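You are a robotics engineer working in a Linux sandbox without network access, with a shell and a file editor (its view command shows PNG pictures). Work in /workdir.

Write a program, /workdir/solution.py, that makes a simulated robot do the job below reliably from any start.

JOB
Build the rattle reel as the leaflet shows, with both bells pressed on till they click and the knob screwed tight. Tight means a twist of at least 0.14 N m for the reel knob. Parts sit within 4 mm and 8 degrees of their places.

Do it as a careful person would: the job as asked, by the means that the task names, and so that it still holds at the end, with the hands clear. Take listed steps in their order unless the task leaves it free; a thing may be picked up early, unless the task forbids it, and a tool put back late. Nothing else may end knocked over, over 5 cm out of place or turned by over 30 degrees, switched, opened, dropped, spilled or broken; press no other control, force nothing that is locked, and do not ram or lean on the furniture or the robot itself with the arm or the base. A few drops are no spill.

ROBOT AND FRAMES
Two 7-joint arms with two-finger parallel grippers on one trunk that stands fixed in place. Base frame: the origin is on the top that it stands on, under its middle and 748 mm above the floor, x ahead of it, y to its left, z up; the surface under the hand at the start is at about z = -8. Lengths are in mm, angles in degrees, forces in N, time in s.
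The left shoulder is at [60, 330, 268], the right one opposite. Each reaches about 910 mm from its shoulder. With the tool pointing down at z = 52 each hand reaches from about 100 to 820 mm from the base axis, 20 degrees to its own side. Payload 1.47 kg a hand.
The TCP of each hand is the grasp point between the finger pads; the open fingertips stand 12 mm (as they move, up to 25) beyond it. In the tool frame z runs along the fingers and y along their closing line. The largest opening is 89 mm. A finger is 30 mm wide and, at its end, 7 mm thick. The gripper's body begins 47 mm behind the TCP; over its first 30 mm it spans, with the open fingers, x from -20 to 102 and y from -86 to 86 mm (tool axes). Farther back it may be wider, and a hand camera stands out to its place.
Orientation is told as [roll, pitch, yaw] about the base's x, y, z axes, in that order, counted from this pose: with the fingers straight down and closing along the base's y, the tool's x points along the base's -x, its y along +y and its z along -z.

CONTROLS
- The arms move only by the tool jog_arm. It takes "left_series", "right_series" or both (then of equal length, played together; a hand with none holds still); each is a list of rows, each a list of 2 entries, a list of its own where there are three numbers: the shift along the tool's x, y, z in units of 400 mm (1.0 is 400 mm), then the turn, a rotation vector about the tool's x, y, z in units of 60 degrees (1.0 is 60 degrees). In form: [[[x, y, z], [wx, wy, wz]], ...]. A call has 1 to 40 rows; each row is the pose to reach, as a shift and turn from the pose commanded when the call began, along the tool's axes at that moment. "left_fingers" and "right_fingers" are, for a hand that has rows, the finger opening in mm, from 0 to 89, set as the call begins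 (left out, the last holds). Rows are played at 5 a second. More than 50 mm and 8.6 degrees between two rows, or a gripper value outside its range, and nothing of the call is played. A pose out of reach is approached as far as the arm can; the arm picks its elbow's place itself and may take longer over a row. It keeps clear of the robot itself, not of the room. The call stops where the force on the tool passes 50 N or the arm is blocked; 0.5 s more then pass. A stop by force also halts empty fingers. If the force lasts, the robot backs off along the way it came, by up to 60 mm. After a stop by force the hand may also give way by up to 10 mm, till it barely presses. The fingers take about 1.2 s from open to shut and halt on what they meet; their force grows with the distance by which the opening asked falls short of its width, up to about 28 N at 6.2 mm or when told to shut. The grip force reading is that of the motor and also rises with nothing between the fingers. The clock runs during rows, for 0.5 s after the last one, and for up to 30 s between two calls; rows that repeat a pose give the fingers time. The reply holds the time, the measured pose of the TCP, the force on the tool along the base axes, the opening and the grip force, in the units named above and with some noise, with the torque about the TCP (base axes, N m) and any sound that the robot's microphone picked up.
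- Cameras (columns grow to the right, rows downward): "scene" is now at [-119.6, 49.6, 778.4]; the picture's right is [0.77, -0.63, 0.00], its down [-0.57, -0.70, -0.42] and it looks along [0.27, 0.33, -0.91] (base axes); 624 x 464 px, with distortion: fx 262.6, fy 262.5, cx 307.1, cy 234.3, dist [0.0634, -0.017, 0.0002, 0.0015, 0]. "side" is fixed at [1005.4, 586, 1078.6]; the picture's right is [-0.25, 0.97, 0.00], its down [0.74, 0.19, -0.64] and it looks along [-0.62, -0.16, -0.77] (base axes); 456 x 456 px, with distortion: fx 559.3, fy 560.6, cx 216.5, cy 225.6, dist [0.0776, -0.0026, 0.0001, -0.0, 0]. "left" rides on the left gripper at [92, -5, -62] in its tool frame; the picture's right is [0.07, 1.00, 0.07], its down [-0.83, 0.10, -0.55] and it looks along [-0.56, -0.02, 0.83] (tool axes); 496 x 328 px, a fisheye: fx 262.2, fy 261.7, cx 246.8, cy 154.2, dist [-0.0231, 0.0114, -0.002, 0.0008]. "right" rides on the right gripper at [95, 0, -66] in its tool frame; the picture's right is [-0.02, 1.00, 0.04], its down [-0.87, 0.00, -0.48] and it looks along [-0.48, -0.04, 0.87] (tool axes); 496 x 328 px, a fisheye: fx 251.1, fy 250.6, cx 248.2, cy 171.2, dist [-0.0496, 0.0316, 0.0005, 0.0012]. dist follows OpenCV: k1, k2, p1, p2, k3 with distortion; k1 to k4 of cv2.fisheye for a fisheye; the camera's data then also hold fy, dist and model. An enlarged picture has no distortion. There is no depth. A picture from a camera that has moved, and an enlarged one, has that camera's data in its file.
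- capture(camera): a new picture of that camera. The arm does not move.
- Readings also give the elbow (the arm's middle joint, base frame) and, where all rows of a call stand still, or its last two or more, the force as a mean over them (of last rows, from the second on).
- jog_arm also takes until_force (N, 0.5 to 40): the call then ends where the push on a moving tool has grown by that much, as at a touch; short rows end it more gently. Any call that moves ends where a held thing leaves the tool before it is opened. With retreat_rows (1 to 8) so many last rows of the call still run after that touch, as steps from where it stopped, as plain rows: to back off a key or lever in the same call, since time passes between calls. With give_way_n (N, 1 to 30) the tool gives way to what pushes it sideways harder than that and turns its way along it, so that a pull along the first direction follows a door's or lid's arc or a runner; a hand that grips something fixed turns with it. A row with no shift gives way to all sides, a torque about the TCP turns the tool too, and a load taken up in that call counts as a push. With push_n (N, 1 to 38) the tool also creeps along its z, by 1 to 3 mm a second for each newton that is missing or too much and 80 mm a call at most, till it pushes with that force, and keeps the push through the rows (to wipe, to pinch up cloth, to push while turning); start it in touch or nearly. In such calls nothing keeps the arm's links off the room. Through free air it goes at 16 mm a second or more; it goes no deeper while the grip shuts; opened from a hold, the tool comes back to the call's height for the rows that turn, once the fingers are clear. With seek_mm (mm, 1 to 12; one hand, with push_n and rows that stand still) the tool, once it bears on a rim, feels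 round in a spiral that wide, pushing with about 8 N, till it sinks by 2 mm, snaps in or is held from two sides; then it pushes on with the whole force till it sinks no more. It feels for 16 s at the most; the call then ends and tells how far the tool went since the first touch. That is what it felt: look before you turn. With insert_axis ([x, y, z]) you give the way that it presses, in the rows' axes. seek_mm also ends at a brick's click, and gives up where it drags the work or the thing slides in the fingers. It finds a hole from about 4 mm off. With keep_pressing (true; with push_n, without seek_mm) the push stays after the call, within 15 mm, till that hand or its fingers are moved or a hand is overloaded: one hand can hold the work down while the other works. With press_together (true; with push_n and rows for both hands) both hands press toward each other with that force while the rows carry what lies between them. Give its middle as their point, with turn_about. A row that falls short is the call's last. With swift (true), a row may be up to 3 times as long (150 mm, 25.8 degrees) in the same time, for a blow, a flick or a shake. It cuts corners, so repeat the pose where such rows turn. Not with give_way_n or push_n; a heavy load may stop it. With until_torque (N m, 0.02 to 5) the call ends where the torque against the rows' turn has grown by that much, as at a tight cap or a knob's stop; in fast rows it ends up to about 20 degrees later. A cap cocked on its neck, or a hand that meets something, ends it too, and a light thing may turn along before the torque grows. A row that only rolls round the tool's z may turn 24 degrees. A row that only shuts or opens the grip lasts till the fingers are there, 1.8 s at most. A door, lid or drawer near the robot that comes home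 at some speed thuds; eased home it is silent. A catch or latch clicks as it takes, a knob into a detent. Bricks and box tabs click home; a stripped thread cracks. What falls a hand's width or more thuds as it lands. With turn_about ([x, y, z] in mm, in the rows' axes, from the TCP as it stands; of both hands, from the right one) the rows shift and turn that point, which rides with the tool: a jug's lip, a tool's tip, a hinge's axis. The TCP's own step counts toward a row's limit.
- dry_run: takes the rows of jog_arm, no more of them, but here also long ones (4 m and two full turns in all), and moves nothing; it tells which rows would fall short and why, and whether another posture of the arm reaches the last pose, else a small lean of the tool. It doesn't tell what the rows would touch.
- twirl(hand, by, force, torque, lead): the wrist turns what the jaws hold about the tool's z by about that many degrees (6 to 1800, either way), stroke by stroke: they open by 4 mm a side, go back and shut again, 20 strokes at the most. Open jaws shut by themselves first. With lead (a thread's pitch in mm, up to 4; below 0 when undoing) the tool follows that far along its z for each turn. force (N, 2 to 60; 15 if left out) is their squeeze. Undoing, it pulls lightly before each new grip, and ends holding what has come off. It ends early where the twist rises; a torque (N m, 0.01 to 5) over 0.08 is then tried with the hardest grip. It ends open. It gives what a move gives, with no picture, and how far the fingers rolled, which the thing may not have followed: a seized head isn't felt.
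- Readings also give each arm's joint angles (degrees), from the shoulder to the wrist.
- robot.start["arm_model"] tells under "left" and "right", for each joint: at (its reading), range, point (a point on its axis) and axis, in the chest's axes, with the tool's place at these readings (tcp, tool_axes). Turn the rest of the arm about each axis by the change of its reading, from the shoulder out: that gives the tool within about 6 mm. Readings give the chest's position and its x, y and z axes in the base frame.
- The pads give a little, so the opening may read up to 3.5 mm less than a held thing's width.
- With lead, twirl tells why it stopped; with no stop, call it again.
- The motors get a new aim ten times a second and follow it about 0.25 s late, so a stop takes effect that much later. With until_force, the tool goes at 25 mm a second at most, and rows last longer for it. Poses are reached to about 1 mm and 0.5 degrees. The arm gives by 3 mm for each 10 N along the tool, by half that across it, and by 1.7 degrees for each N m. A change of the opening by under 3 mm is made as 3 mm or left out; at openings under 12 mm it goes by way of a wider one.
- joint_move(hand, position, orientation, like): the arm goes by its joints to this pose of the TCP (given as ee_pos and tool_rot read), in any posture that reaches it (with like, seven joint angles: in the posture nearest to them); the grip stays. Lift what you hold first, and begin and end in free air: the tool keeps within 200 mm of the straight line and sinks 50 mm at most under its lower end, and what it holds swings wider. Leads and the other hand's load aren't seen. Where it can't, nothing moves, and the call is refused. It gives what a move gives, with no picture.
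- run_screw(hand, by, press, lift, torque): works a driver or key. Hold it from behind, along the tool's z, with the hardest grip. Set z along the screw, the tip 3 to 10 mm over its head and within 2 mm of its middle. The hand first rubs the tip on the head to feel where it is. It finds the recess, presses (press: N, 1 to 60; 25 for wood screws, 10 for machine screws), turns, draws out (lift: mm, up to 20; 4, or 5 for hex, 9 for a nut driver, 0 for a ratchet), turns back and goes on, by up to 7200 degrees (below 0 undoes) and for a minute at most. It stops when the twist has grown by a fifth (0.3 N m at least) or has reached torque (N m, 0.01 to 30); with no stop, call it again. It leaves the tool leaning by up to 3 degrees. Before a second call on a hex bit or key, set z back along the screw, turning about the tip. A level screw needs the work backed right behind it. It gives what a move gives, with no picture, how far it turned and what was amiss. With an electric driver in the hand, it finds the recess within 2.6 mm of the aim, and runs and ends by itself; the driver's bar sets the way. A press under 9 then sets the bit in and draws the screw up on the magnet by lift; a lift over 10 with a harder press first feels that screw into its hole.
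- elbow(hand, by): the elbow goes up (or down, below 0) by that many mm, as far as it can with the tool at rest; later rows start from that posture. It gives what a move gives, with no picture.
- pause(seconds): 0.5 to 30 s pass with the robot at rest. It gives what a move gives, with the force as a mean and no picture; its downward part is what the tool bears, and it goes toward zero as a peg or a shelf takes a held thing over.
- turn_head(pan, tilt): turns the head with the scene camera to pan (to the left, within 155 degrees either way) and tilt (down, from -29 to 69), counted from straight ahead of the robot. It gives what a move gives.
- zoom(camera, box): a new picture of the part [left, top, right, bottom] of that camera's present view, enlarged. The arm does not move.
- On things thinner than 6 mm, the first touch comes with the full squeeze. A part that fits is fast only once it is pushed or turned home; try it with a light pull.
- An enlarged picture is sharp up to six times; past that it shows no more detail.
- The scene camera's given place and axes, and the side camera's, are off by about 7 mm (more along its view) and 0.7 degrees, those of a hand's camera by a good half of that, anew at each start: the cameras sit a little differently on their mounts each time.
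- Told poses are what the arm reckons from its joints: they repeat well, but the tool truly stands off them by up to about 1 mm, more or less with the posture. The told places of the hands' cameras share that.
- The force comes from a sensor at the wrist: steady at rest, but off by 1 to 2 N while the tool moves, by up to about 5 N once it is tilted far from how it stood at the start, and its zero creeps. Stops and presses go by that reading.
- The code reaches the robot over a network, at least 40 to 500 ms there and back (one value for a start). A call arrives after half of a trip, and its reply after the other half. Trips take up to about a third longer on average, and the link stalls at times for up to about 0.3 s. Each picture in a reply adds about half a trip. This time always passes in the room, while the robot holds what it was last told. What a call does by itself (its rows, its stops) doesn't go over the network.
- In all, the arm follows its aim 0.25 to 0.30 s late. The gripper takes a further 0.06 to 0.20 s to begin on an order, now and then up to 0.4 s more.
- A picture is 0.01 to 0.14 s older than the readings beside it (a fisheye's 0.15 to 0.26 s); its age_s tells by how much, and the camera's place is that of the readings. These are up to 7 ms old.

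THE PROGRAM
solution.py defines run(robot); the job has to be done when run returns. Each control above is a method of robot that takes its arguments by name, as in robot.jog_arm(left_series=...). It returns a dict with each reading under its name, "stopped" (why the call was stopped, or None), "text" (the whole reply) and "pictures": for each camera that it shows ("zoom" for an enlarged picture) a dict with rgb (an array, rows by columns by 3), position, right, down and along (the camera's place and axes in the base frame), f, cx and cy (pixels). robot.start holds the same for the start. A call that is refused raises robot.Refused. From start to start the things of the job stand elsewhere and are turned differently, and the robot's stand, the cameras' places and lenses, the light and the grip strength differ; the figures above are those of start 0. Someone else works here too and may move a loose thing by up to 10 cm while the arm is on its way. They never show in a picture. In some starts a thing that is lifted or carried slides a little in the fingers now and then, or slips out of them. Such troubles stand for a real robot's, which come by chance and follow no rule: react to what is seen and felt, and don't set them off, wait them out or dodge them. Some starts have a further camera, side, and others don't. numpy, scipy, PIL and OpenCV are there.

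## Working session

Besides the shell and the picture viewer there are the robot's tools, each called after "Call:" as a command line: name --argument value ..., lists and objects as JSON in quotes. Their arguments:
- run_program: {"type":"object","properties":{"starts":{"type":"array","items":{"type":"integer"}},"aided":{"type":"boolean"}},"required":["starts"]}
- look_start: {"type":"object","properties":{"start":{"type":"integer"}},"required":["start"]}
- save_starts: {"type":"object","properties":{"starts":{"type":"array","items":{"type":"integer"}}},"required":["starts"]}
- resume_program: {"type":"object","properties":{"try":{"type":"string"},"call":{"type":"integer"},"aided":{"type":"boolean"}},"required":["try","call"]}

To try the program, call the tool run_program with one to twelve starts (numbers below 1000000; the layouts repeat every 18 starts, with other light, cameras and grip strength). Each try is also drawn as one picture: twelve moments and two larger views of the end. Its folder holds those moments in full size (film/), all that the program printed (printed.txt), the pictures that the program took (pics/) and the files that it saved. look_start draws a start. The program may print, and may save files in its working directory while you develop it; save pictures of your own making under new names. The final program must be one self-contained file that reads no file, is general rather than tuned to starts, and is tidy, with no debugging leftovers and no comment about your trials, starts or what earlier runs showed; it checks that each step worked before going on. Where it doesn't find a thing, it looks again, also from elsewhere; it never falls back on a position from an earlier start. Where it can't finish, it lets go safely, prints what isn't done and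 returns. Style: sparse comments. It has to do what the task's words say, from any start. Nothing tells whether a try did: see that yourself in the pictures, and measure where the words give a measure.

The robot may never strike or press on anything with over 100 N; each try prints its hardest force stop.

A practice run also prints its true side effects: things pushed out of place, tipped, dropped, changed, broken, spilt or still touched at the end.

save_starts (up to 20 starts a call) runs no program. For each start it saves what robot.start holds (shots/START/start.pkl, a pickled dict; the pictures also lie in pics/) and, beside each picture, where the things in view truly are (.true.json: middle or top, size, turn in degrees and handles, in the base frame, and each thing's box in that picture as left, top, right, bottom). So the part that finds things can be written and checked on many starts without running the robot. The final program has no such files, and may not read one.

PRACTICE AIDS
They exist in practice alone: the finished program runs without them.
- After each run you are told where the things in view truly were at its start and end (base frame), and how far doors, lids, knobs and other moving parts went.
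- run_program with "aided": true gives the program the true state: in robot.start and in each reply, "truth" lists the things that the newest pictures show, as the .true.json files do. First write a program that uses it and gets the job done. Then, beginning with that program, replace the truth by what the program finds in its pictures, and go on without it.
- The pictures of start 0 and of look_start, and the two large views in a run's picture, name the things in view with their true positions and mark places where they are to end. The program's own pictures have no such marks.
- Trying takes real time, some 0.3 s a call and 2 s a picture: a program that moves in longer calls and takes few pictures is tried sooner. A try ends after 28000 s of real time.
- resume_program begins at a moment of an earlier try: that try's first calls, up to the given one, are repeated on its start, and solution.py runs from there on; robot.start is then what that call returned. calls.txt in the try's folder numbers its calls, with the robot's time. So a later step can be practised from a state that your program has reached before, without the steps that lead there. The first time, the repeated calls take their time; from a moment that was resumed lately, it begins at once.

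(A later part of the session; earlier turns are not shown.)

```bash
cd /workdir && sed -n 1,30p runs/059_start408/out.txt | cut -c1-260; sed -n 28,45p runs/059_start408/calls.txt | cut -c1-260; cat src/60_hand.py
```

```text
[17] scan v 0 wall[218. -25.]t0 0.79; cove[459. 277.]t0 0.77; pegg[204. 255.]t0 0.77; spac[ 413. -111.]t0 0.83; knob[262. 103.]t0 0.80; rung[ 466. -240.]t0 0.69; rung[ 439. -186.]t0 0.73; rung[ 242. -309.]t0 0.72; rung[ 141. -209.]t0 0.73; bell[352. -19.]t94 0
[76] adjust [225.86 -35.28  -8.9 ] 0.9854
[91]   #35 jog_arm {'until_force': 3} stopped in row 16 (right hand): touch [226.3, -35.5, 139.8] F [0.4, -0.5, 0.6] T [0.03, 0.07, 0.0]
[92]   #36 jog_arm {} stopped in row 2 (right hand): the force on the tool passed its limit at 50 N (the readings are from after the stop) [225.4, -35.4, 139.9] F [0.5, -0.4, 0.5] T [0.01, 0.07, 0.0]
[100] feel [225.89 -35.37 115.46] 115.64136013499785
[100] adjust [225.85 -35.31  -8.71] 0.9853
[100] calib right [-0.98  6.39  0.56] [-0.13  0.2   0.09] size 0.9853 table -8.71 [225.8 -35.3  -8.7] yaw 141.3 tilt 0.0 scene err [  7.95 -10.73  -3.71]  ERR[-0.1  0.7  0.5] y0 t0
[102] scan v 13 pegg[212. 251.]t0 0.73; cove[473. 273.]t0 0.75; spac[ 428. -125.]t0 0.81; knob[272.  95.]t0 0.72; rung[ 454. -203.]t0 0.75; rung[ 146. -224.]t0 0.73; rung[ 251. -328.]t0 0.73; bell[364. -30.]t75 0.75; bell[ 390. -111.]t94 0.78; rung[ 474. -250.
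[102] PICK spacer fit right cost 4.8 lean 38 [ 83.  28. -44. 115. -10.  69. 134.] call 44
[115] inspect v 16 spacer [ 427.4 -125.9   -8.7] yaw 0.0 tilt 0.0 moved [-0.1 -0.4] sp0.83  ERR[-0.6  0.1  0.2] y0 t0
[128] load v 17 spac shift [-0.2  0.6  0.1] turn [0.  0.1 0.2] 0.78 24.4 prior  ERR[ 0.  -0.2 -0.2] y0 t0 now  ERR[ 0.  -0.2 -0.2] y0 t0
[134] load v 18 spac shift [-1.1 -0.4 -0.3] turn [0.2 0.5 1. ] 0.84 23.5 prior  ERR[1.1 1.  0.6] y0 t1 CHANGED now  ERR[0.1 0.  0.2] y0 t1
[134] reel v 19 [226.3 -35.8  -8.7] yaw 141.4 tilt 0.2 wa0.83  ERR[0.2 0.1 0.5] y0 t0
[156] slide True [ 0.46 -0.42 -0.38] F [ 0.4 -0.7  3.2] call 70 [113.  18. -35. 136. -22.  56. 146.]
[164] reel v 20 [226.  -37.   -8.7] yaw 141.3 tilt 0.2 wa0.87  ERR[-0.2 -0.   0.4] y0 t0
[164]    sits v 20 spacer  [226. -37.   9.] True 0.80 n 76 dz -0.7
[164] seated v 20 spacer 0.80 dz -0.7  ERR[-0.1  0.  -0.1] y0 t0
[166] PICK pegged disc fit right cost 4.2 lean 38 [  63.   63.    4.   43.   23.  102. -136.] call 75
[176] inspect v 21 pegged disc [211.7 251.7  -8.7] yaw 65.0 tilt 0.0 moved [-0.4  0.2] pe0.68  ERR[0.7 0.7 0.1] y-0 t0
[191] load v 22 pegg shift [ 1.8  0.7 -1.7] turn [ 0.   0.3 -0.1] 0.64 25.6 prior  ERR[-0.6 -0.3 -0.6] y-0 t0 now  ERR[-0.6 -0.3 -0.6] y-0 t0
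[203] load v 23 pegg shift [ 0.9  1.3 -1.5] turn [ 0.3 -0.7  0.1] 0.70 25.6 prior  ERR[-0.3 -0.7 -0.1] y-1 t0 now  ERR[-0.3 -0.7 -0.1] y-1 t0
[203] reel v 24 [225.8 -36.6  -8.5] yaw 141.4 tilt 0.1 wa0.82  ERR[-0.3  0.4  0.6] y0 t0
[226] slide True [ 0.28 -0.4  -0.21] F [0.3 0.1 1.8] call 103 [117.  27. -48. 124.   1.  71. 149.]
[233] reel v 25 [225.8 -36.5  -8.1] yaw 141.3 tilt 0.1 wa0.85 re0.65  ERR[-0.3  0.4  1. ] y0 t0  ERR[-0.5 -0.1  0.2] y-0 t0
[233]    sits v 25 pegged disc  [226. -37.  23.] True 0.65 n 523 dz -0.0
[233] seated v 25 pegged disc 0.65 dz -0.0  ERR[-0.5 -0.1  0.2] y-0 t0
[238] inspect v 26 bell [ 398.8 -101.3    3. ] yaw 48.4 tilt 94.0 moved [ 0.6 -0.5] be0.78  ERR[ 0.1 -0.   1.1] y-180 t94
[241] inspect v 27 bell [355.3 -20.2   3. ] yaw 130.7 tilt 94.0 moved [-0.  0.] be0.76  ERR[-0.2 -0.1  1.1] y180 t94
[241] PICK bell lay right cost 11.2 lean -42 [ 29.  14.  -5. 129.  48.  63.  41.] call 112
[256] inspect v 28 bell [355.7 -22.    3. ] yaw 130.7 tilt 94.0 moved [ 0.5 -1.8] be0.77  ERR[ 0.3 -1.9  1.1] y180 t94
28 76.5 s joint_move
29 76.8 s zoom
30 79.5 s joint_move
31 81.8 s jog_arm
32 83.0 s jog_arm
33 85.6 s jog_arm
34 86.9 s jog_arm
35 90.9 s jog_arm
36 92.4 s jog_arm
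37 93.6 s jog_arm
38 94.9 s jog_arm
39 96.1 s jog_arm
40 98.0 s jog_arm
41 99.8 s jog_arm
42 101.5 s joint_move
43 101.8 s zoom
44 102.3 s zoom
45 113.4 s joint_move
# ---------------------------------------------------------------- moving a hand

# Departures from the plain posture: the elbow swung aside.
ELBOWS = np.array([[0, 0, 0, 0, 0, 0, 0], [40, 0, -45, 0, 0, 0, 0], [-40, 0, 45, 0, 0, 0, 0]])
PARKED = np.array([-140.0, 12, 55, 55, -8, 130, 0])
PACE = np.array([1, 1, 1, 1, 1.5, 1.5, 3])


class Trouble(Exception):
    """A step didn't work out."""


class NoWay(Trouble):
    """The arm can't get there."""


class Stuck(Trouble):
    """All known ways have been tried."""


class Slipped(Trouble):
    """The fingers don't hold the part."""


def camera_pose(picture):
    return Pose(picture['position'], turn(rotvec(np.array([picture[k] for k in ('right', 'down', 'along')]).T)))


class Rig:
    """The robot and its newest readings."""

    def __init__(self, robot):
        self.robot, self.state, self.clicks = robot, dict(robot.start), 0
        self.room = Room(self.state['head pan, tilt'][0])
        self.hands = left, right = Hand(self, 'left'), Hand(self, 'right')
        left.other, right.other = right, left
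        self.room.feet = [hand.arm.shoulder * [1, 1, 0] for hand in self.hands]

    def call(self, name, **arguments):
        try:
            reply = getattr(self.robot, name)(**arguments)
        except self.robot.Refused as refusal:
            raise Trouble(f'{name} was refused: {refusal}') from refusal
        self.state.update(reply)
        self.clicks += any(sound in str(reply.get('heard')) for sound in ('snap', 'click'))
        return reply

    def send(self, options, hands=None):
        """Takes the handier arm to the best of its options (costs and postures); returns the hand and which it was."""
        offers = [(cost + hand.effort(q), q, hand) for hand in hands or self.hands for cost, q in [options(hand)]]
        for cost, q, hand in sorted(offers, key=lambda offer: offer[0].min()):
            if (which := hand.visit(cost, q)) is not None:
                return hand, which
        raise NoWay('neither hand gets there')

    def mask(self, view, spare):
        """Covers the arms and the mast in a picture."""
        pole = np.linspace(100 * Z, 480 * Z - 75 * X, 20)
        mast = np.vstack([[0, 0, 25, 56], np.linspace([-95, 0, 90, 32], [58, 0, 90, 32], 8), np.c_[pole, [24] * 20]])
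        balls = [(mast[:, :3] @ turn(Z * self.room.pan).T, mast[:, 3])]
        for hand in self.hands:
            (P,), r = hand.arm.balls(hand.joints[None], hand.balls(hand.opening))
            far = norm(P - view.camera.p) > (200 if norm(hand.pose.p - view.camera.p) < 150 else 0)
            balls.append((P[far], r[far]))
        for foot in self.room.feet:
            view.cover(foot + grid(1, 2) * np.add((74, 60, 0), spare))
        for P, r in balls:
            for p, radius in zip(P, r):
                ray = p - view.camera.p
                rim = compass(np.arange(0, 360, 30)) @ swing(Z, ray).T
                view.cover(p + (1.05 * radius + spare * (0.4 + norm(ray) / 2000)) * rim)


class Hand:
    def __init__(self, rig, side):
        self.rig, self.room, self.side, self.other = rig, rig.room, side, None
        chest = Pose(rig.state['chest position'], np.array(rig.state['chest axes']).T)
        self.arm = Kinematics(rig.state['arm_model'][side], chest)
        self.lens = rig.state['pictures'][side]
        self.camera = self.pose.inv @ camera_pose(self.lens)
        self.mount, self.calibrated = Pose(), False
        self.aim, self.shut = self.pose, False
        self.load, self.grip, self.shown = None, None, None
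        self.shunned, self.reluctance = [], 0
        self.tare()

    def read(self, name):
        return np.array(self.rig.state[f'{self.side}_{name}'], float)

    @property
    def pose(self):
        return Pose(self.read('ee_pos'), Rotation.from_euler('xyz', self.read('tool_rot'), degrees=True).as_matrix() @ DOWN)

    @property
    def joints(self):
        return self.read('joint angles')

    @property
    def opening(self):
        return float(self.read('opening'))

    @property
    def parked(self):
        return abs(self.joints - PARKED)[:6].max() < 15

    @property
    def force(self):
        return self.read('wrist_force') - self.idle[0]

    @property
    def push(self):
        return self.force[2]

    @property
    def twist(self):
        return (self.read('torque') - self.idle[1])[2]

    def tare(self):
        self.idle, self.lag = (self.read('wrist_force'), self.read('torque')), self.aim.p - self.pose.p

    def jog(self, poses, fingers=None, **options):
        """Plays the poses; tells whether it got to the last."""
        rows = [self.aim.inv @ pose for pose in poses]
        options[f'{self.side}_series'] = [[(row.p / 400).tolist(), (rotvec(row.R) / 60).tolist()] for row in rows]
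        if fingers is not None:
            options[f'{self.side}_fingers'], self.shut = float(fingers), fingers == 0
        reply = self.rig.call('jog_arm', **options)
        miss = poses[-1].inv @ self.pose
        arrived = not reply['stopped'] and max(norm(miss.p), norm(rotvec(miss.R))) < 3 + norm(self.read('wrist_force'))
        self.aim = poses[-1] if arrived and 'push_n' not in options else self.pose
        brushed = 'leant on' in reply['text']
        self.shunned += [self.joints] * 2 * brushed
        self.check_load()
        return arrived and not brushed

    def check_load(self):
        if self.load and abs(self.opening + 0.8 - self.room.width(self.load.shape, self.grip.inv)) > 3:
            part, self.load = self.load, None
            part.pose, part.astray = Pose(self.room.spot((self.pose @ self.grip).p)), True
            raise Slipped(f'the {part.shape.name} is not in the fingers')

    def line(self, goal, step=20, **options):
        """Goes straight to the goal, easing in and out; tells whether it got there."""
        shift, spin = goal.p - self.aim.p, rotvec(goal.R @ self.aim.R.T)
        rows = int(min(39, 1 + np.pi / 2 * max(norm(shift) / step, norm(spin) / 8)))
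        shares = (1 - np.cos(np.pi * np.r_[1:rows + 1, rows] / rows)) / 2
        return self.jog([Pose(self.aim.p + a * shift, turn(a * spin) @ self.aim.R) for a in shares], **options)

    def shift(self, by, step=20, **options):
        return self.line(self.aim + by, step, **options)

    def settle(self, goal, within=0.35):
        for _ in range(4):
            miss = goal.p - self.pose.p
            if norm(miss * [1, 1, 0.6]) < within:
                break
            if norm(miss) > 6:
                raise Trouble('the arm fell short')
            self.shift(0.85 * miss)

    def bear(self, force, spot):
        """The shift that brings the tool nearer to pushing down with this force, right over the spot."""
        return 0.8 * (spot - self.pose.p) * [1, 1, 0] - Z * np.clip((force - self.push) / 3, -3, 2)

    def relax(self):
        """Stops pushing, and stays where it is."""
        self.line(Pose(self.pose.p + self.lag, self.aim.R), 3)

    def lower(self, goal, within=0.5):
        """Goes straight down on the goal; tells whether the way was free."""
        self.line(goal + Z * (self.aim.p[2] - goal.p[2]))
        if not self.line(goal + 2 * Z, 7, until_force=5):
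            return False
        self.settle(goal, within)
        self.tare()
        return True

    def roll_room(self, way):
        """How far the wrist can roll clockwise (1) or back (-1)."""
        steps, sign = np.arange(0, 360, 10), way * np.sign(self.arm.axes[6] @ self.arm.tool.axis)
        q = self.joints + np.outer(sign * steps, np.eye(7)[6])
        cost = self.crowding(q, gripper_balls(self.opening), [p for p in self.room.parts if p.fitted], passing=True)
        return steps[max(0, np.argmin(np.isfinite(cost) & (sign * q[:, 6] < self.arm.high[6] - 15)) - 1)]

    def fingers(self, opening):
        self.jog([self.aim], opening)

    def balls(self, opening):
        balls = gripper_balls(opening)
        if self.load:
            hull = self.grip(self.load.shape.hull() * self.room.size)
            balls = np.vstack([balls, np.c_[hull, np.full(len(hull), 2.0)]])
        return balls

    def crowding(self, q, tool_balls, skip=(), passing=False):
        """How near each posture comes to things: 0 is clear of all, inf is touching. In passing it may start too near."""
        P, r = self.arm.balls(q, tool_balls)
        base, wrist = slice(0, 10), np.r_[19:len(ARM_BALLS), len(ARM_BALLS) + np.flatnonzero(tool_balls[:, 3] > 8)]
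        own = (norm(P[:, wrist, None] - P[:, None, base]) - r[wrist, None] - r[base]).min((1, 2))
        P, r = P[:, 5:], r[5:]
        other, other_r = self.other.arm.balls(PARKED[None], np.zeros((0, 4)))
        gap, nearest = cKDTree(other[0]).query(P)
        least, ample = np.where(r > 39, 8, r / 8), np.maximum(8 + r, 35 * passing)
        near = [(1 - (d - r - least) / ample).max(1)
                for d in itertools.chain([gap - other_r[nearest] - 10], self.room.distances(P, (*skip, self.load)))]
        above = (P[..., 2] - r - least * (r > 5)).min(1) - self.room.table
        near = np.maximum(np.array(near + [1 - (own - 10) / 40, 1 - 2 * above]), 0)
        return np.where((near > np.maximum(1, passing * near[:, :1] + 0.01)).any(0), np.inf, (near ** 2).sum(0))

    def strain(self, q):
        stops = np.maximum(0, 1 - self.arm.margin(q) / [25, 15, 25, 15, 25, 15, 35]) ** 2
        straight = np.maximum(0, 1 - abs(q[:, [3, 5]] - [22, 0]) / [20, 25]) ** 2
        return 4 * stops.sum(1) + 4 * straight.sum(1) + 0.3 * ((q[:, [2, 4]] / 60) ** 2).sum(1)

    def appraise(self, tracks, opening, skip=()):
        """For each track (a few tool poses in a row) its cost, and the best posture to begin it in."""
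        seeds = np.array([self.arm.facing(heading(t[0](-200 * Z) - self.arm.shoulder)) for t in tracks])
        q, first = (seeds[:, None] + ELBOWS).reshape(-1, 7), None
        cost = np.zeros(len(q))
        for stage in zip(*tracks):
            live = np.flatnonzero(cost < np.inf)
            if len(live):
                new, reached = self.arm.solve([stage[i // len(ELBOWS)] for i in live], q[live])
                reached &= first is None or abs(new - q[live]).max(1) < 60
                q[live], cost[live[~reached]] = new, np.inf
                live = live[reached]
            if len(live):
                here = self.strain(q[live]) + 3 * self.crowding(q[live], gripper_balls(opening), skip)
                cost[live] += here / len(tracks[0]) ** 0.5
            first = q.copy() if first is None else first
        best = np.arange(len(tracks)) * len(ELBOWS) + cost.reshape(len(tracks), -1).argmin(1)
        return cost[best], first[best]

    def effort(self, q, start=None):
        """The small cost of getting to these postures."""
        way = (abs(q - (self.joints if start is None else start)) / PACE).max(-1)
        spite = 4 * sum((abs(q - bad) / PACE).max(-1) < 15 for bad in self.shunned) ** 2
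        return way / 150 + spite + (start is None) * (0.5 * self.parked + (not self.calibrated) * (1 + self.reluctance))

    def leg_cost(self, a, b):
        span = (abs(b - a) / PACE).max()
        near = self.crowding(np.linspace(a, b, int(span / 2) + 3), self.balls(self.opening), passing=True)
        return 1 + span / 50 + 2 * near[1:-1].sum()

    def travel(self, goal):
        """Goes by the joints to a posture, through higher ones where things are in the way."""
        ends = np.array([self.joints, goal])
        if goal is PARKED:
            ends[1, 6] = ends[0, 6]
        else:
            self.other.park()
        if abs(ends[0] - ends[1]).max() < 0.3:
            return
        raised, reached = self.arm.solve([self.arm.pose(q) + h * Z for h in (60, 130, 250) for q in ends], np.tile(ends, (3, 1)))
        plain = np.linspace(*ends, 4) * [1, 0, 0, 0, 0, 0, 1] + self.arm.facing(0, -25, 115)
        stops = np.vstack([ends, raised[reached], plain])
        cost = 1 + (abs(stops[:, None] - stops) / PACE).max(2) / 50
        known, here, balks = set(), 0, 0
        while here != 1:
            total, before = dijkstra(cost, indices=1, return_predecessors=True)
            if total[here] == np.inf or balks > 3:
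                self.shunned.append(goal)
                raise NoWay('no free way for the arm')
            route = [here]
            while route[-1] != 1:
                route.append(before[route[-1]])
            new = {tuple(sorted(leg)) for leg in zip(route, route[1:])} - known
            known |= new
            for i, j in new:
                cost[i, j] = cost[j, i] = self.leg_cost(stops[i], stops[j])
            if not new:
                try:
                    self.joint_move(self.joints, stops[route[1]])
                    here = route[1]
                except Trouble:
                    cost[here, route[1]] = cost[route[1], here] = np.inf
                    balks += 1 + (route[1] == 1)
                    if abs(self.joints - stops[here]).max() > 20:
                        self.joint_move(self.joints, stops[here])
                self.check_load()

    def joint_move(self, start, q):
        tcp = self.arm.balls(np.linspace(start, q, 20), np.zeros((1, 4)))[0][:, -1]
        strays = line_distance(tcp, tcp[0], tcp[-1]).max() > 130 or tcp[:, 2].min() < tcp[[0, -1], 2].min() - 30
        if strays or abs(q - start).max() > 140:
            self.joint_move(start, (start + q) / 2)
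            return self.joint_move((start + q) / 2, q)
        pose = self.arm.pose(q)
        self.rig.call('joint_move', hand=self.side, position=pose.p.tolist(), like=q.tolist(),
                      orientation=Rotation.from_matrix(pose.R @ DOWN).as_euler('xyz', degrees=True).tolist())
        self.aim = self.pose
        if norm(self.pose.p - pose.p) > 8:
            raise Trouble('the arm was stopped on its way')

    def visit(self, cost, q):
        """Goes to the cheapest of the postures that it finds a way to; returns which, if any."""
        for _ in range(5):
            if cost[best := cost.argmin()] < np.inf:
                with contextlib.suppress(NoWay):
                    self.travel(q[best])
                    return best
                cost = np.where((abs(q - q[best]) / PACE).max(1) < 12, np.inf, cost)

    def park(self):
        if not self.parked:
            self.travel(PARKED)

    def look(self, point, radius):
        """An enlarged picture of what lies within `radius` of the point, with the fingers masked."""
        tool, lens = self.pose, self.lens
        ray = (tool @ self.mount @ self.camera).inv(point)
        extent = np.array(lens['rgb'].shape[1::-1])
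        half = np.clip(lens['f'] * np.arctan(radius / norm(ray)), 25, extent[1] / 2)
        centre = [lens['cx'], lens['cy']] + lens['f'] * np.radians(angle(ray, Z)) * unit(ray[:2])
        centre = np.clip(centre, half, extent - half)
        box = [int(a) for a in (*(centre - half), *(centre + half))]
        picture = self.rig.call('zoom', camera=self.side, box=box)['pictures']['zoom']
        view = View(picture, tool @ self.mount @ tool.inv @ camera_pose(picture), tool)
        y, tip, spare = self.opening / 2, finger_tip(self.opening), 1 if self.calibrated else 6
        finger = (-spare, spare), (8 + spare, spare), (14 + spare, -10), (30, -60), (-spare, -60)
        for side in (-1, 1):
            view.cover(tool([(x, side * (y + out), tip + z) for x in (-16 - spare, 16 + spare) for out, z in finger]))
        view.cover(tool(list(itertools.product((-30, 30), (-58, 58), (-45, -58)))))
        return view
```

```bash
cd /workdir && sed -n 22,40p runs/059_start401/out.txt | cut -c1-260; cat src/70_sight.py
```

```text
[185]   #93 jog_arm {'until_force': 6} stopped in row 13 (left hand): touch [263.1, 63.1, 71.7] F [-0.2, 0.2, 0.8] T [0.02, -0.03, 0.03]
[185] slide True [ 0.86 -0.06  0.87] F [-0.2  0.2  0.8] call 93 [  29.   -5.    4.  157.   65.   45. -139.]
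[192] reel v 25 [258.8  56.3  -2.1] yaw 86.6 tilt 0.1 wa0.84 re0.67  ERR[-0.3  0.4 -0.4] y-0 t0  ERR[ 0.2 -0.1 -0.5] y-0 t0
[192]    sits v 25 pegged disc  [259.  56.  30.] True 0.69 n 520 dz 0.3
[192] seated v 25 pegged disc 0.69 dz 0.3  ERR[ 0.2 -0.1 -0.5] y-0 t0
[197] inspect v 26 bell [ 398.4 -108.5    9.5] yaw -63.4 tilt 94.0 moved [-1.  -1.9] be0.75  ERR[-0.5  0.3  0.6] y-179 t94
[207] dismiss v 27 bell [ 371.7 -617.     9.3] yaw 39.0 tilt 94.0 be0.33  ERR[ -31.6 -528.3    0.4] y-77 t94
[207] seek bell [ 371.7 -617.     9.3] yaw 39.0 tilt 94.0
[210] scan v 28 rung[252. -93.]t0 0.79; rung[424. -33.]t0 0.77; knob[155.  43.]t0 0.83; rung[354.  69.]t0 0.77; bell[392. -97.]t94 1.00; bell[313. 218.]t0 0.73; cove[ 40. 143.]t0 0.87; rung[  70. -174.]t0 0.80
[210] sought [(array([392., -97.,   9.]), 94, 1.0), (array([313., 218.,  11.]), 0, 0.73)] TRUE [([311.0, 225.0, 8.0], 94), ([393.0, -97.0, 8.0], 94)]
[210] >>> Setback: the bell is not where it seemed to be call 107
[224] inspect v 31 bell [314.3 237.    9.5] yaw 72.9 tilt 94.0 moved [-2.2  6.4] be0.78  ERR[-0.6 -0.6  0.6] y180 t94
[224] PICK bell lay left cost 15.7 lean 0 [ 52.  22.   0. 110.  -0.  48. -11.] call 111
[256] inspect v 32 bell [ 398.3 -108.4    9.5] yaw -63.6 tilt 94.0 moved [-0.   0.1] be0.82  ERR[-0.6  0.4  0.6] y-180 t94
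[267] load v 33 bell shift [-0.4  0.1  0.8] turn [-0.   0.8  0.1] 0.80 20.6 prior  ERR[-0.2 -0.5 -0.6] y-176 t94 now  ERR[-0.2 -0.5 -0.6] y-176 t94
[274] load v 34 bell shift [-0.2  0.6  0.9] turn [-0.   0.6  0.3] 0.83 20.6 prior  ERR[-0.   0.4  0.2] y-175 t94 now  ERR[-0.   0.4  0.2] y-175 t94
[282]   #127 jog_arm {'until_force': 4} stopped in row 11 (left hand): touch [392.7, -97.6, 25.2] F [0.4, 0.2, 0.5] T [-0.01, 0.08, 0.01]
[285] PICK bell lay left cost 10.7 lean -42 [ 63.  61.  -2.  47. -18. 109. -29.] call 129
[298] inspect v 35 bell [384.6 -84.8   9.5] yaw 92.8 tilt 94.0 moved [-7.2 -1.3] be0.80  ERR[-0.7  0.   0.6] y-95 t94
# ---------------------------------------------------------------- keeping track of the parts

# How each part can rest, the likeliest way first.
TILTS = {PLATE: [0], SPACER: [0, 90], PEGGED: [0], BELL: [94, 0, 75, 138], RUNG: [0, 90], COVER: [0], KNOB: [0, 56, 90, 180]}
CELL = 6

# For calibrating: points of the plate, and views of it (distance, the tool's lean, angles off the tool's axis).
MARKS = np.array([screw[:3] for screw in SCREWS] + [(0, 0, 120)], float)
PLATE_VIEWS = [(370, 20, 0, 25), (300, 0, 32, 15), (300, 10, -32, 15), (250, 0, 0, 25), (300, 45, 0, 40), (300, -15, 0, 15)]
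SPARE_VIEWS = [(340, 40, 30, 25), (340, 40, -30, 25), (300, -45, 0, 10), (430, 35, 0, 40), (480, 55, 0, 25)]

# The tool's leans for looking down on a thing, and in under the cover.
STEEP, ASLANT = (20, 0, 45), (-25, -15, 70)


def resting_tilt(part):
    return min(TILTS[part.shape], key=lambda tilt: abs(tilt - part.pose.tilt))


def likelihood(fit):
    return fit.score - 2 * fit.stretch - 0.03 * TILTS[fit.shape].index(resting_tilt(fit))


class Sight:
    def __init__(self, rig):
        self.rig, self.room = rig, rig.room
        self.growth, self.scene_error, self.leeway = 0.035, np.zeros(3), 1
        self.scouted, self.mirages, self.stands = [], [], []
        self.cells = np.full((MAP_SIZE[1] // CELL, MAP_SIZE[0] // CELL), np.nan)
        rows, columns = np.indices(self.cells.shape) * CELL + CELL / 2
        self.places = np.dstack([columns, -rows]) + MAP_CORNER

    def loose(self, shape):
        return sorted((p for p in self.room.parts if p.shape is shape and not p.fitted), key=lambda p: -p.merit)

    def fitted(self, *shapes):
        return [p for p in self.room.parts if p.fitted and p.shape in (shapes or KIT)]

    @property
    def plate(self):
        return (self.fitted(PLATE) or self.loose(PLATE))[0]

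    def on_axle(self, part):
        return norm((part.pose.p - self.plate.pose.p)[:2]) < 8

    def survey(self):
        """Looks over the whole table from the head, with the arms out of the way."""
        for hand in self.rig.hands:
            hand.park()
        lens = self.rig.robot.start['pictures']['scene']
        extent = np.tile(lens['rgb'].shape[1::-1], 2)
        views = []
        for box in [(-9, -9, 9, 9)] + [(x, y, x + 0.86, y + 0.64) for x in (-0.82, -0.04) for y in (-0.68, -0.12)]:
            box = np.clip(np.tile([lens['cx'], lens['cy']], 2) + lens['f'] * np.array(box), 0, extent)
            picture = self.rig.call('zoom', camera='scene', box=[int(a) for a in box])['pictures']['zoom']
            views.append(View(picture, camera_pose(picture) + self.scene_error))
            self.rig.mask(views[-1], 22)
        self.room.leaflets = find_leaflets(views[0], self.room.table) or self.room.leaflets
        self.scan(views)

    def scan(self, views):
        room = self.room
        for view in views:
            for leaflet in room.leaflets:
                for y, z in itertools.product(range(-225, 225, 75), range(-5, 315, 80)):
                    view.cover(leaflet(leaflet_points([y, y + 75], [z, z + 80])))
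        above = Overhead(views, room.table, self.leeway)
        seen = cv2.resize(above.open, self.cells.shape[::-1], interpolation=cv2.INTER_AREA) > 0.99
        for part in self.fitted():
            above.cover(part.pose(np.vstack([part.shape.hull(8), Z * (part.shape.height + 20)]) * room.size))
        shown = [p for p in room.parts if not p.fitted and above.shows(p.pose(p.shape.hull(15))) == 1]
        kinds = [(shape, tilt) for shape in KIT if len(self.fitted(shape)) < KIT[shape] for tilt in TILTS[shape]]
        found = above.parts(kinds, room.size, self.growth)
        for new in found:
            new.merit -= 0.15 * sum(self.same(new, mirage, 25) for mirage in self.mirages)
        found = [next((p for p in room.parts if p.merit == 1 and self.same(p, new, 10)), new) for new in found if new.merit > 0.4]
        room.parts[:] = found + [p for p in room.parts if p.fitted or p not in shown and all(
            norm(room.middle(p) - room.middle(new)) > 30 for new in found)]
        clutter = above.clutter() * cv2.erode(above.open, round_kernel(4))
        self.cells[seen] = cv2.resize(clutter, self.cells.shape[::-1], interpolation=cv2.INTER_AREA)[seen]
        self.index_clutter()

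    def same(self, a, b, within):
        return a.shape is b.shape and norm(self.room.middle(a) - self.room.middle(b)) < within

    def index_clutter(self):
        spots = self.places[self.cells > 0.25]
        self.room.clutter = cKDTree(spots) if len(spots) else None

    def viewpoints(self, hand, point, distances, leans, aside=0, inward=25, unlike=()):
        """Costs and postures from which the hand's camera sees the point at these angles off the tool's axis."""
        ray = turn(Y * -inward) @ turn(X * aside) @ Z
        tracks = [[Pose(point - R @ (hand.camera.p + distance * ray), R)] for distance in distances
                  for R in (leaning(yaw, lean) for lean in leans for yaw in range(0, 360, 20))]
        cost, q = hand.appraise(tracks, hand.opening)
        sight_lines = np.linspace(point, [tool(hand.camera.p) for tool, in tracks], 24)
        cost += np.clip(15 - self.room.mast_distance(sight_lines), 0, 15).sum(0) / 10
        for cover in self.fitted(COVER) if leans is ASLANT else ():
            cost += np.clip(8 - COVER.distance(cover.pose.inv(sight_lines)), 0, 8).sum(0) / 3
        for old in unlike:
            cost += [2.5 * np.exp(-(wrap(tool.yaw - old.yaw) / 60) ** 2) for tool, in tracks]
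        return cost + np.repeat(np.arange(len(tracks) // 18), 18) / 2, q

    def approach(self, point, distances, unlike=(), leans=STEEP, exact=False):
        """Takes the handier camera to look at the point; with `exact` it has to be a calibrated one."""
        hands = [hand for hand in self.rig.hands if hand.calibrated or not exact]
        return self.rig.send(lambda hand: self.viewpoints(hand, point, distances, leans, unlike=unlike), hands)[0]

    def scout(self, point):
        """Looks over the table round the point from a hand."""
        self.scouted.append(point)
        with contextlib.suppress(Trouble):
            hand = self.approach(self.room.spot(point), (430, 360))
            views = [hand.look(self.room.spot(point) + side * hand.pose.R[:, 1], 235) for side in (-130, 130)]
            for view in views:
                self.rig.mask(view, 12)
            self.scan(views)

    def unexplored(self, point, radius):
        """Whether some of the free table round the point has been in no picture yet."""
        spots = self.places[np.isnan(self.cells) & (norm(self.places - point[:2]) < radius)]
        return self.free(spots, 25).sum() > 30 and all(norm(point - old) > 120 for old in self.scouted)

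    def free(self, spots, spare):
        """Which of these places the robot and the leaflets leave free."""
        P = np.insert(spots, 2, self.room.table + 5, -1)
        return np.min([spots[..., 0] + 30, *self.room.distances(P, self.room.parts)], 0) > spare

    def need(self, shape):
        """The loose parts of this shape; hunts for them all over the table if none is known."""
        tried = []
        while not self.loose(shape):
            if len(tried) == 7:
                self.mirages.clear()
                raise Stuck(f'no {shape.name} is to be seen')
            centre = np.mean([p.pose.p[:2] for p in self.room.parts] + [[300, 0]], 0)
            hope = (0.1 + np.isnan(self.cells)) * np.exp(-(norm(self.places - centre) / 500) ** 2) * self.free(self.places, 0)
            for place in tried:
                hope *= 1 - np.exp(-(norm(self.places - place) / 200) ** 2)
            tried.append(self.places.reshape(-1, 2)[blur(hope, 60 / CELL).argmax()])
            self.scout(self.room.spot(tried[-1]))
            if len(tried) == 3 and not self.loose(shape):
                self.leeway = 1.2
                self.survey()
            if len(tried) == 4 and self.fitted():
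                self.search_reel(shape)
        self.leeway = 1
        return self.loose(shape)[:KIT[shape] - len(self.fitted(shape))]

    def search_reel(self, shape):
        """Looks from all sides for a part that has fallen on the reel, on the plate or right beside it."""
        middle, tools = self.plate.pose(30 * Z), []
        while len(tools) < 3 and sum(p.shape is shape and p.merit > 0.62 for p in self.room.parts) < KIT[shape]:
            hand = self.approach(middle, (320, 380), tools)
            view = hand.look(middle, 140)
            tools.append(view.tool)
            for part in self.fitted(shape):
                view.cover(part.pose(shape.hull(2) * self.room.size))
            stray = Part(shape, self.plate.pose)
            if self.locate(view, stray, 120, 0.38) and self.locate(self.close_up(hand, stray), stray, 15, 0.45):
                self.room.parts.append(stray)

    def seek(self, part):
        """Gives up the part's supposed place and looks all round it."""
        self.room.parts.remove(part)
        self.scout(part.pose.p)
        if any(norm(part.pose.p - plate.pose.p) < 170 for plate in self.fitted(PLATE)):
            self.search_reel(part.shape)

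    def dismiss(self, part):
        self.mirages.append(part)
        self.seek(part)
        raise Trouble(f'the {part.shape.name} is not where it seemed to be')

    def confirm(self, part):
        try:
            hand = self.approach(self.room.middle(part), (230, 320))
        except Trouble:
            self.dismiss(part)
        else:
            self.inspect(hand, part)

    def close_up(self, hand, part):
        return hand.look(self.room.middle(part), max(part.shape.radius, part.shape.height / 2) + 26)

    def inspect(self, hand, part):
        """Measures a loose part; looks round the place if it isn't there."""
        if not self.locate(self.close_up(hand, part), part, 22, 0.42):
            self.dismiss(part)

    def locate(self, view, part, reach, least):
        """Finds how the part lies, within `reach` of where it was thought to be; tells whether it did."""
        room, shape, size = self.room, part.shape, self.room.size
        middle, rough = room.middle(part), [part.pose] if abs(part.pose.tilt - resting_tilt(part)) < 1 else []
        ray = middle - view.camera.p
        others = [(p.shape, p.pose) for p in self.fitted() if norm(p.pose.p - middle) < 130]
        for floor, tilt in itertools.product(room.floors(middle, reach), TILTS[shape]):
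            spot = np.r_[(middle + ray * (floor - room.foot(part)) / ray[2])[:2], floor]
            found = view.search(shape, shape.rests(tilt, spot, size), size, reach, step=0.8 + reach / 120)[:5]
            rough += [pose for _, pose in found if floor in room.floors(pose(shape.middle), 3)]
        fits = []
        for pose in rough:
            turns = range(-8, 9, 2) if shape.period or pose.tilt % 180 else [0]
            poses = [pose.turned(turn(Z * yaw), pose(shape.middle)) for yaw in turns]
            _, pose = view.search(shape, poses, size, 2.1, step=0.7)[0]
            fits.append(Fit(shape, view, pose, size, FLAT, others=others, growth=0.012))
        for fit, shift in itertools.product(sorted(fits, key=likelihood)[-2:], grid(2.5, 2.5)):
            fits.append(Fit(shape, view, fit.pose + shift, size, FLAT, others=others, growth=0.012))
        best = max(fits, key=likelihood)
        propped = Fit(shape, view, best.pose, size, [3, 3, 2, 12, 12, 8], 4, others=others)
        if shape in DISCS and propped.score < 0.6:
            propped = view.aslant(shape, room.spot(middle), size, min(reach, 90), others)
        if propped.score > max(best.score + 0.15, 0.52) and angle(propped.pose.axis, best.pose.axis) > 5:
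            best = propped
        known = any(self.same(best, other, 8) for other in self.fitted())
        plain = best.score > 0.6 and len(best.points) > 0.7 * len(view.outline(shape, best.pose, size)[0])
        if known or best.score < least or colour_misfit(shape, view, best.pose, size) > (1.4 if plain else 1):
            return False
        if shape is SPACER and best.pose.axis @ part.pose.axis < -0.5:
            best.pose = best.pose.turned(turn(180 * Z), best.pose(shape.middle * size))
        part.pose, part.merit = view.best_quarter(shape, best.pose, size) if shape is PEGGED else best.pose, 1.0
        self.stands.append(part.pose.p)
        room.parts[:] = [p for p in room.parts if p is part or p.fitted or norm(room.middle(p) - room.middle(part)) > 18]
        return True

    def find_plate(self, view, guess, reach, yaws=(0,)):
        room = self.room
        sizes = room.size + self.growth * np.array([-1.3, -0.2, 0.9]) if self.growth else [room.size]
        poses = [guess @ Pose(R=turn(Z * yaw)) for yaw in yaws]
        tries = [(*view.search(PLATE, poses, size, reach, self.on_plate(guess), 2 + reach / 100)[0], size) for size in sizes]
        _, pose, size = max(tries, key=lambda t: t[0])
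        fits = []
        for at in [pose + depth * unit(pose.p - view.camera.p) for depth in (0, -6, 6, -12, 12)]:
            for span in (6, 1.5):
                fit = Fit(PLATE, view, at, size, [5, 5, 8, 1, 1, 3], span, others=self.on_plate(at))
                at = fit.pose
            fits.append(fit)
        return max(fits, key=lambda fit: fit.score)

    def level(self, pose):
        return Pose(self.room.spot(pose.p), turn(Z * pose.yaw))

    def secure_plate(self):
        """Finds the plate from a hand, at first and whenever it has been moved."""
        plate = (self.fitted(PLATE) or self.need(PLATE))[0]
        hand = self.approach(plate.pose(30 * Z), (430, 360))
        view = hand.look(plate.pose(30 * Z), 220)
        fit = self.find_plate(view, plate.pose, 32, range(-6, 7, 3))
        if fit.score < 0.4:
            fit = self.find_plate(view, plate.pose, 120, range(-60, 61, 4))
        if fit.score < 0.4 and len(self.fitted()) < 2:
            self.dismiss(plate)
        if fit.score < 0.4:
            self.lose_plate()
        if hand.calibrated:
            self.move_plate(self.level(fit.pose))
        else:
            self.calibrate(hand, self.level(fit.pose))

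    def calibrate(self, hand, guess):
        """Finds how the hand's camera sits, the kit's size and the table's height, from views of the plate."""
        room, eye, tools, sightings = self.room, hand.camera.p, [], []
        for distance, lean, *angles in itertools.chain(PLATE_VIEWS, (spare for spare in SPARE_VIEWS if len(tools) < 6)):
            cost, q = self.viewpoints(hand, guess(30 * Z), (distance, distance + 50), (lean, lean / 2 + 10), *angles, tools[-2:])
            if hand.visit(cost + hand.effort(q), q) is not None:
                view = hand.look(guess(30 * Z), 125)
                tools.append(view.tool)
                fit = self.find_plate(view, guess, 24)
                if fit.score > 0.35:
                    sightings.append((view.tool, (view.tool.inv(fit.pose(MARKS * fit.size)) - eye) / fit.size))
        hand.reluctance += 10
        if len(tools) < 4:
            raise NoWay(f'the {hand.side} hand gets too few views of the plate')
        camera, plate, size = self.adjust(eye, guess, sightings)
        if self.growth:
            camera, plate, size = self.adjust(eye, guess, sightings, self.feel(hand, plate(Z * PLATE.height * size)))
            self.correct(plate.p - self.plate.pose.p)
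            room.table, room.size, self.growth = plate.p[2], size, 0.0
        self.stands.append(plate.p)
        hand.mount, hand.calibrated = camera @ Pose(-eye), True
        self.move_plate(plate)

    def adjust(self, eye, guess, sightings, top=None):
        """The camera's pose, the plate's and the size that agree best with the sightings and the felt top of the axle."""
        spread = np.array([4, 4, 5, 0.5, 0.5, 0.5, 9, 9, 0.5 + 240 * self.growth, 0.1, 0.1, 3, self.growth])

        def unpack(x):
            x = x * spread
            plate, size = guess @ Pose(x[6:9], turn(x[9:12])), self.room.size + x[12]
            if top is not None:
                plate.p[2] = top - PLATE.height * size
            return Pose(eye + x[:3], turn(x[3:6])), plate, size

        def misses(x):
            camera, plate, size = unpack(x)
            return np.r_[np.ravel([(tool @ camera)(rays * size) - plate(MARKS * size) for tool, rays in sightings]) / 0.6, x]

        rough = least_squares(misses, np.zeros(13), loss='soft_l1', f_scale=2)
        solution = least_squares(misses, rough.x, loss='cauchy', f_scale=3)
        if (abs(solution.fun[:-13]).reshape(-1, MARKS.size).max(1) < 5).sum() < 4:
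            self.lose_plate()
        return unpack(solution.x)

    def feel(self, hand, top):
        """The height of the axle's top, by a light touch with the shut fingers."""
        tools = [Pose(top + Z * finger_tip(0), leaning(yaw, 0)) for yaw in range(0, 360, 20)]
        cost, q = hand.appraise([[tool + 40 * Z, tool] for tool in tools], 0, [self.plate])
        if (which := hand.visit(cost + hand.effort(q), q)) is None:
            return None
        hand.fingers(0)
        if hand.lower(tools[which] + 8 * Z) and not hand.shift(-15 * Z, 1, until_force=3):
            for _ in range(4):
                hand.shift(hand.bear(4, hand.pose.p))
        felt = hand.pose.p[2] - finger_tip(0) if hand.push > 2 else None
        hand.shift(40 * Z)
        hand.fingers(50)
        return felt

    def correct(self, error):
        """Shifts what the head has seen by the error that it made on the plate."""
        error = error if norm(error[:2]) < 32 else error * Z
        self.scene_error, self.places = error, self.places + error[:2]
        self.room.leaflets = [leaflet + error for leaflet in self.room.leaflets]
        for part in self.room.parts:
            part.pose += error
        self.index_clutter()

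    def on_plate(self, pose):
        """What has been fitted, as it would stand with the plate in this pose."""
        return [(p.shape, pose @ self.plate.pose.inv @ p.pose) for p in self.fitted() if p.shape is not PLATE]

    def move_plate(self, pose):
        plate, change = self.plate, pose @ self.plate.pose.inv
        plate.fitted, plate.merit = True, 1.0
        for part in self.fitted():
            part.pose = change @ part.pose

    def lose_plate(self):
        self.plate.merit = 0.9
        raise Trouble('the plate is not where it was')

    def watch_reel(self, hand):
        """Measures the plate and the turn of the reel on it."""
        room, plate = self.room, self.plate
        view = hand.look(plate.pose(45 * Z), 105)
        if hand.load:
            view.cover((view.tool @ hand.grip)(hand.load.shape.hull(3) * room.size))
        poses = [self.level(plate.pose) @ Pose(R=turn(Z * yaw)) for yaw in range(-9, 10, 3)]
        _, pose = view.search(PLATE, poses, room.size, 9, self.on_plate(plate.pose))[0]
        fit = Fit(PLATE, view, pose, room.size, [3, 3, 0.7, 0.2, 0.2, 3], 4, others=self.on_plate(pose))
        if fit.score < 0.35:
            self.lose_plate()
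        self.move_plate(fit.pose)
        if turning := self.fitted(PEGGED, BELL, RUNG, COVER):
            disc = self.fitted(PEGGED)[0].pose
            reel = joined([(p.shape, disc.inv @ p.pose) for p in turning], room.size)
            seat = plate.pose @ Pose(Z * SEAT[PEGGED] * room.size, turn(Z * (disc.yaw - plate.pose.yaw)))
            poses = [seat @ Pose(R=turn(Z * yaw)) for yaw in range(-44, 45, 4)]
            tries = [seat] + [pose for _, pose in view.search(reel, poses, room.size, 0)[:2]]
            fits = [Fit(reel, view, pose, room.size, [0.5, 0.5, 0.3, 0.5, 0.5, 3], others=[(PLATE, plate.pose)]) for pose in tries]
            best = max(fits, key=lambda f: f.score + 0.02 * (f is fits[0]))
            if best.score > 0.4:
                if not self.fitted(COVER):  # the cover hides the bells, and all quarter turns look alike
                    best.pose = view.best_quarter(reel, best.pose, room.size, [(PLATE, plate.pose)])
                for part in turning:
                    part.pose = best.pose @ disc.inv @ part.pose
        return view

    def watch_load(self, hand):
        """Measures the part in the fingers, and takes note if it has slid since the last look."""
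        size, shape = self.room.size, hand.load.shape
        view = hand.look((hand.pose @ hand.grip)(shape.middle), max(shape.radius, shape.height / 2) + 14)
        before, axes = view.tool @ (hand.shown or hand.grip), view.tool.R
        pads = view.tool(Z * (finger_tip(hand.opening) - 8))
        tries = [before] + [before + axes @ shift for shift in (3 * Z, 6 * Z, -3 * Z, 4 * X, -4 * X)]
        tries += [before.turned(turn(axes[:, 1] * lean), pads) for lean in (-16, -8, 8, 16)]
        tries += [before @ Pose(R=turn(Z * yaw)) for yaw in range(-28, 29, 4) if shape.period]
        fits = [Fit(shape, view, pose, size, [3, 0.5, 3, 0.7, 4, 2], 2, axes=axes) for pose in tries]
        best = max(fits, key=lambda fit: fit.score + 0.04 * (fit is fits[0]))
        moved = norm(view.project(best.pose(best.points * size)) - view.project(before(best.points * size)))
        if best.score > 0.45:
            if np.percentile(moved, 90) / view.pixels_per_mm(pads) > (1.2 if hand.shown else 2.5):
                hand.grip, hand.shown = view.tool.inv @ best.pose @ before.inv @ view.tool @ hand.grip, None
            hand.shown = hand.shown or view.tool.inv @ best.pose

    def sits(self, view, part):
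        others = [(p.shape, p.pose) for p in self.fitted() if p is not part]
        fit = Fit(part.shape, view, part.pose, self.room.size, [0.5, 0.5, 2.5, 1, 1, 1], 3, others=others)
        hidden = part.shape is RUNG and len(fit.points) < 30
        return not hidden and fit.score > 0.4 and abs(fit.pose.p[2] - part.pose.p[2]) < 4.5

    def doubt(self, *shapes):
        for part in self.fitted(*shapes):
            part.merit = 0.9

    def check_seat(self, part, hand=None):
        """Makes sure that a part sits where it was fitted, from up to four sides. Each view serves all parts in doubt."""
        tools, leans = [], ASLANT if part.shape is RUNG and self.fitted(COVER) else STEEP
        while part.merit < 1:
            if len(tools) == 4:
                self.dismiss(part)
            hand = hand or self.approach(self.room.middle(part), (260, 320), tools, leans, exact=True)
            view = self.watch_reel(hand)
            for other in self.fitted():
                if other.merit < 1 and (self.sits(view, other) or self.sits(self.close_up(hand, other), other)):
                    other.merit = 1.0
            hand, tools = None, tools + [view.tool]
```

```bash
cd /workdir && grep -H "passed its limit" runs/*/out.txt | cut -c1-260; ls -d runs/* | wc -l; ls runs/*/out.txt | wc -l
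```

```text
runs/033_start148/out.txt:[93]   #35 jog_arm {} stops so far: 1, the hardest at 50 N | stopped in row 2 (right hand): the force on the tool passed its limit at 50 N (the readings are from after the stop) [245.9, -28.4, 148.1] F [-0.4, -0.4, 1.5] T [-0.06, 0.06
runs/059_start408/out.txt:[92]   #36 jog_arm {} stopped in row 2 (right hand): the force on the tool passed its limit at 50 N (the readings are from after the stop) [225.4, -35.4, 139.9] F [0.5, -0.4, 0.5] T [0.01, 0.07, 0.0]
201
108
```

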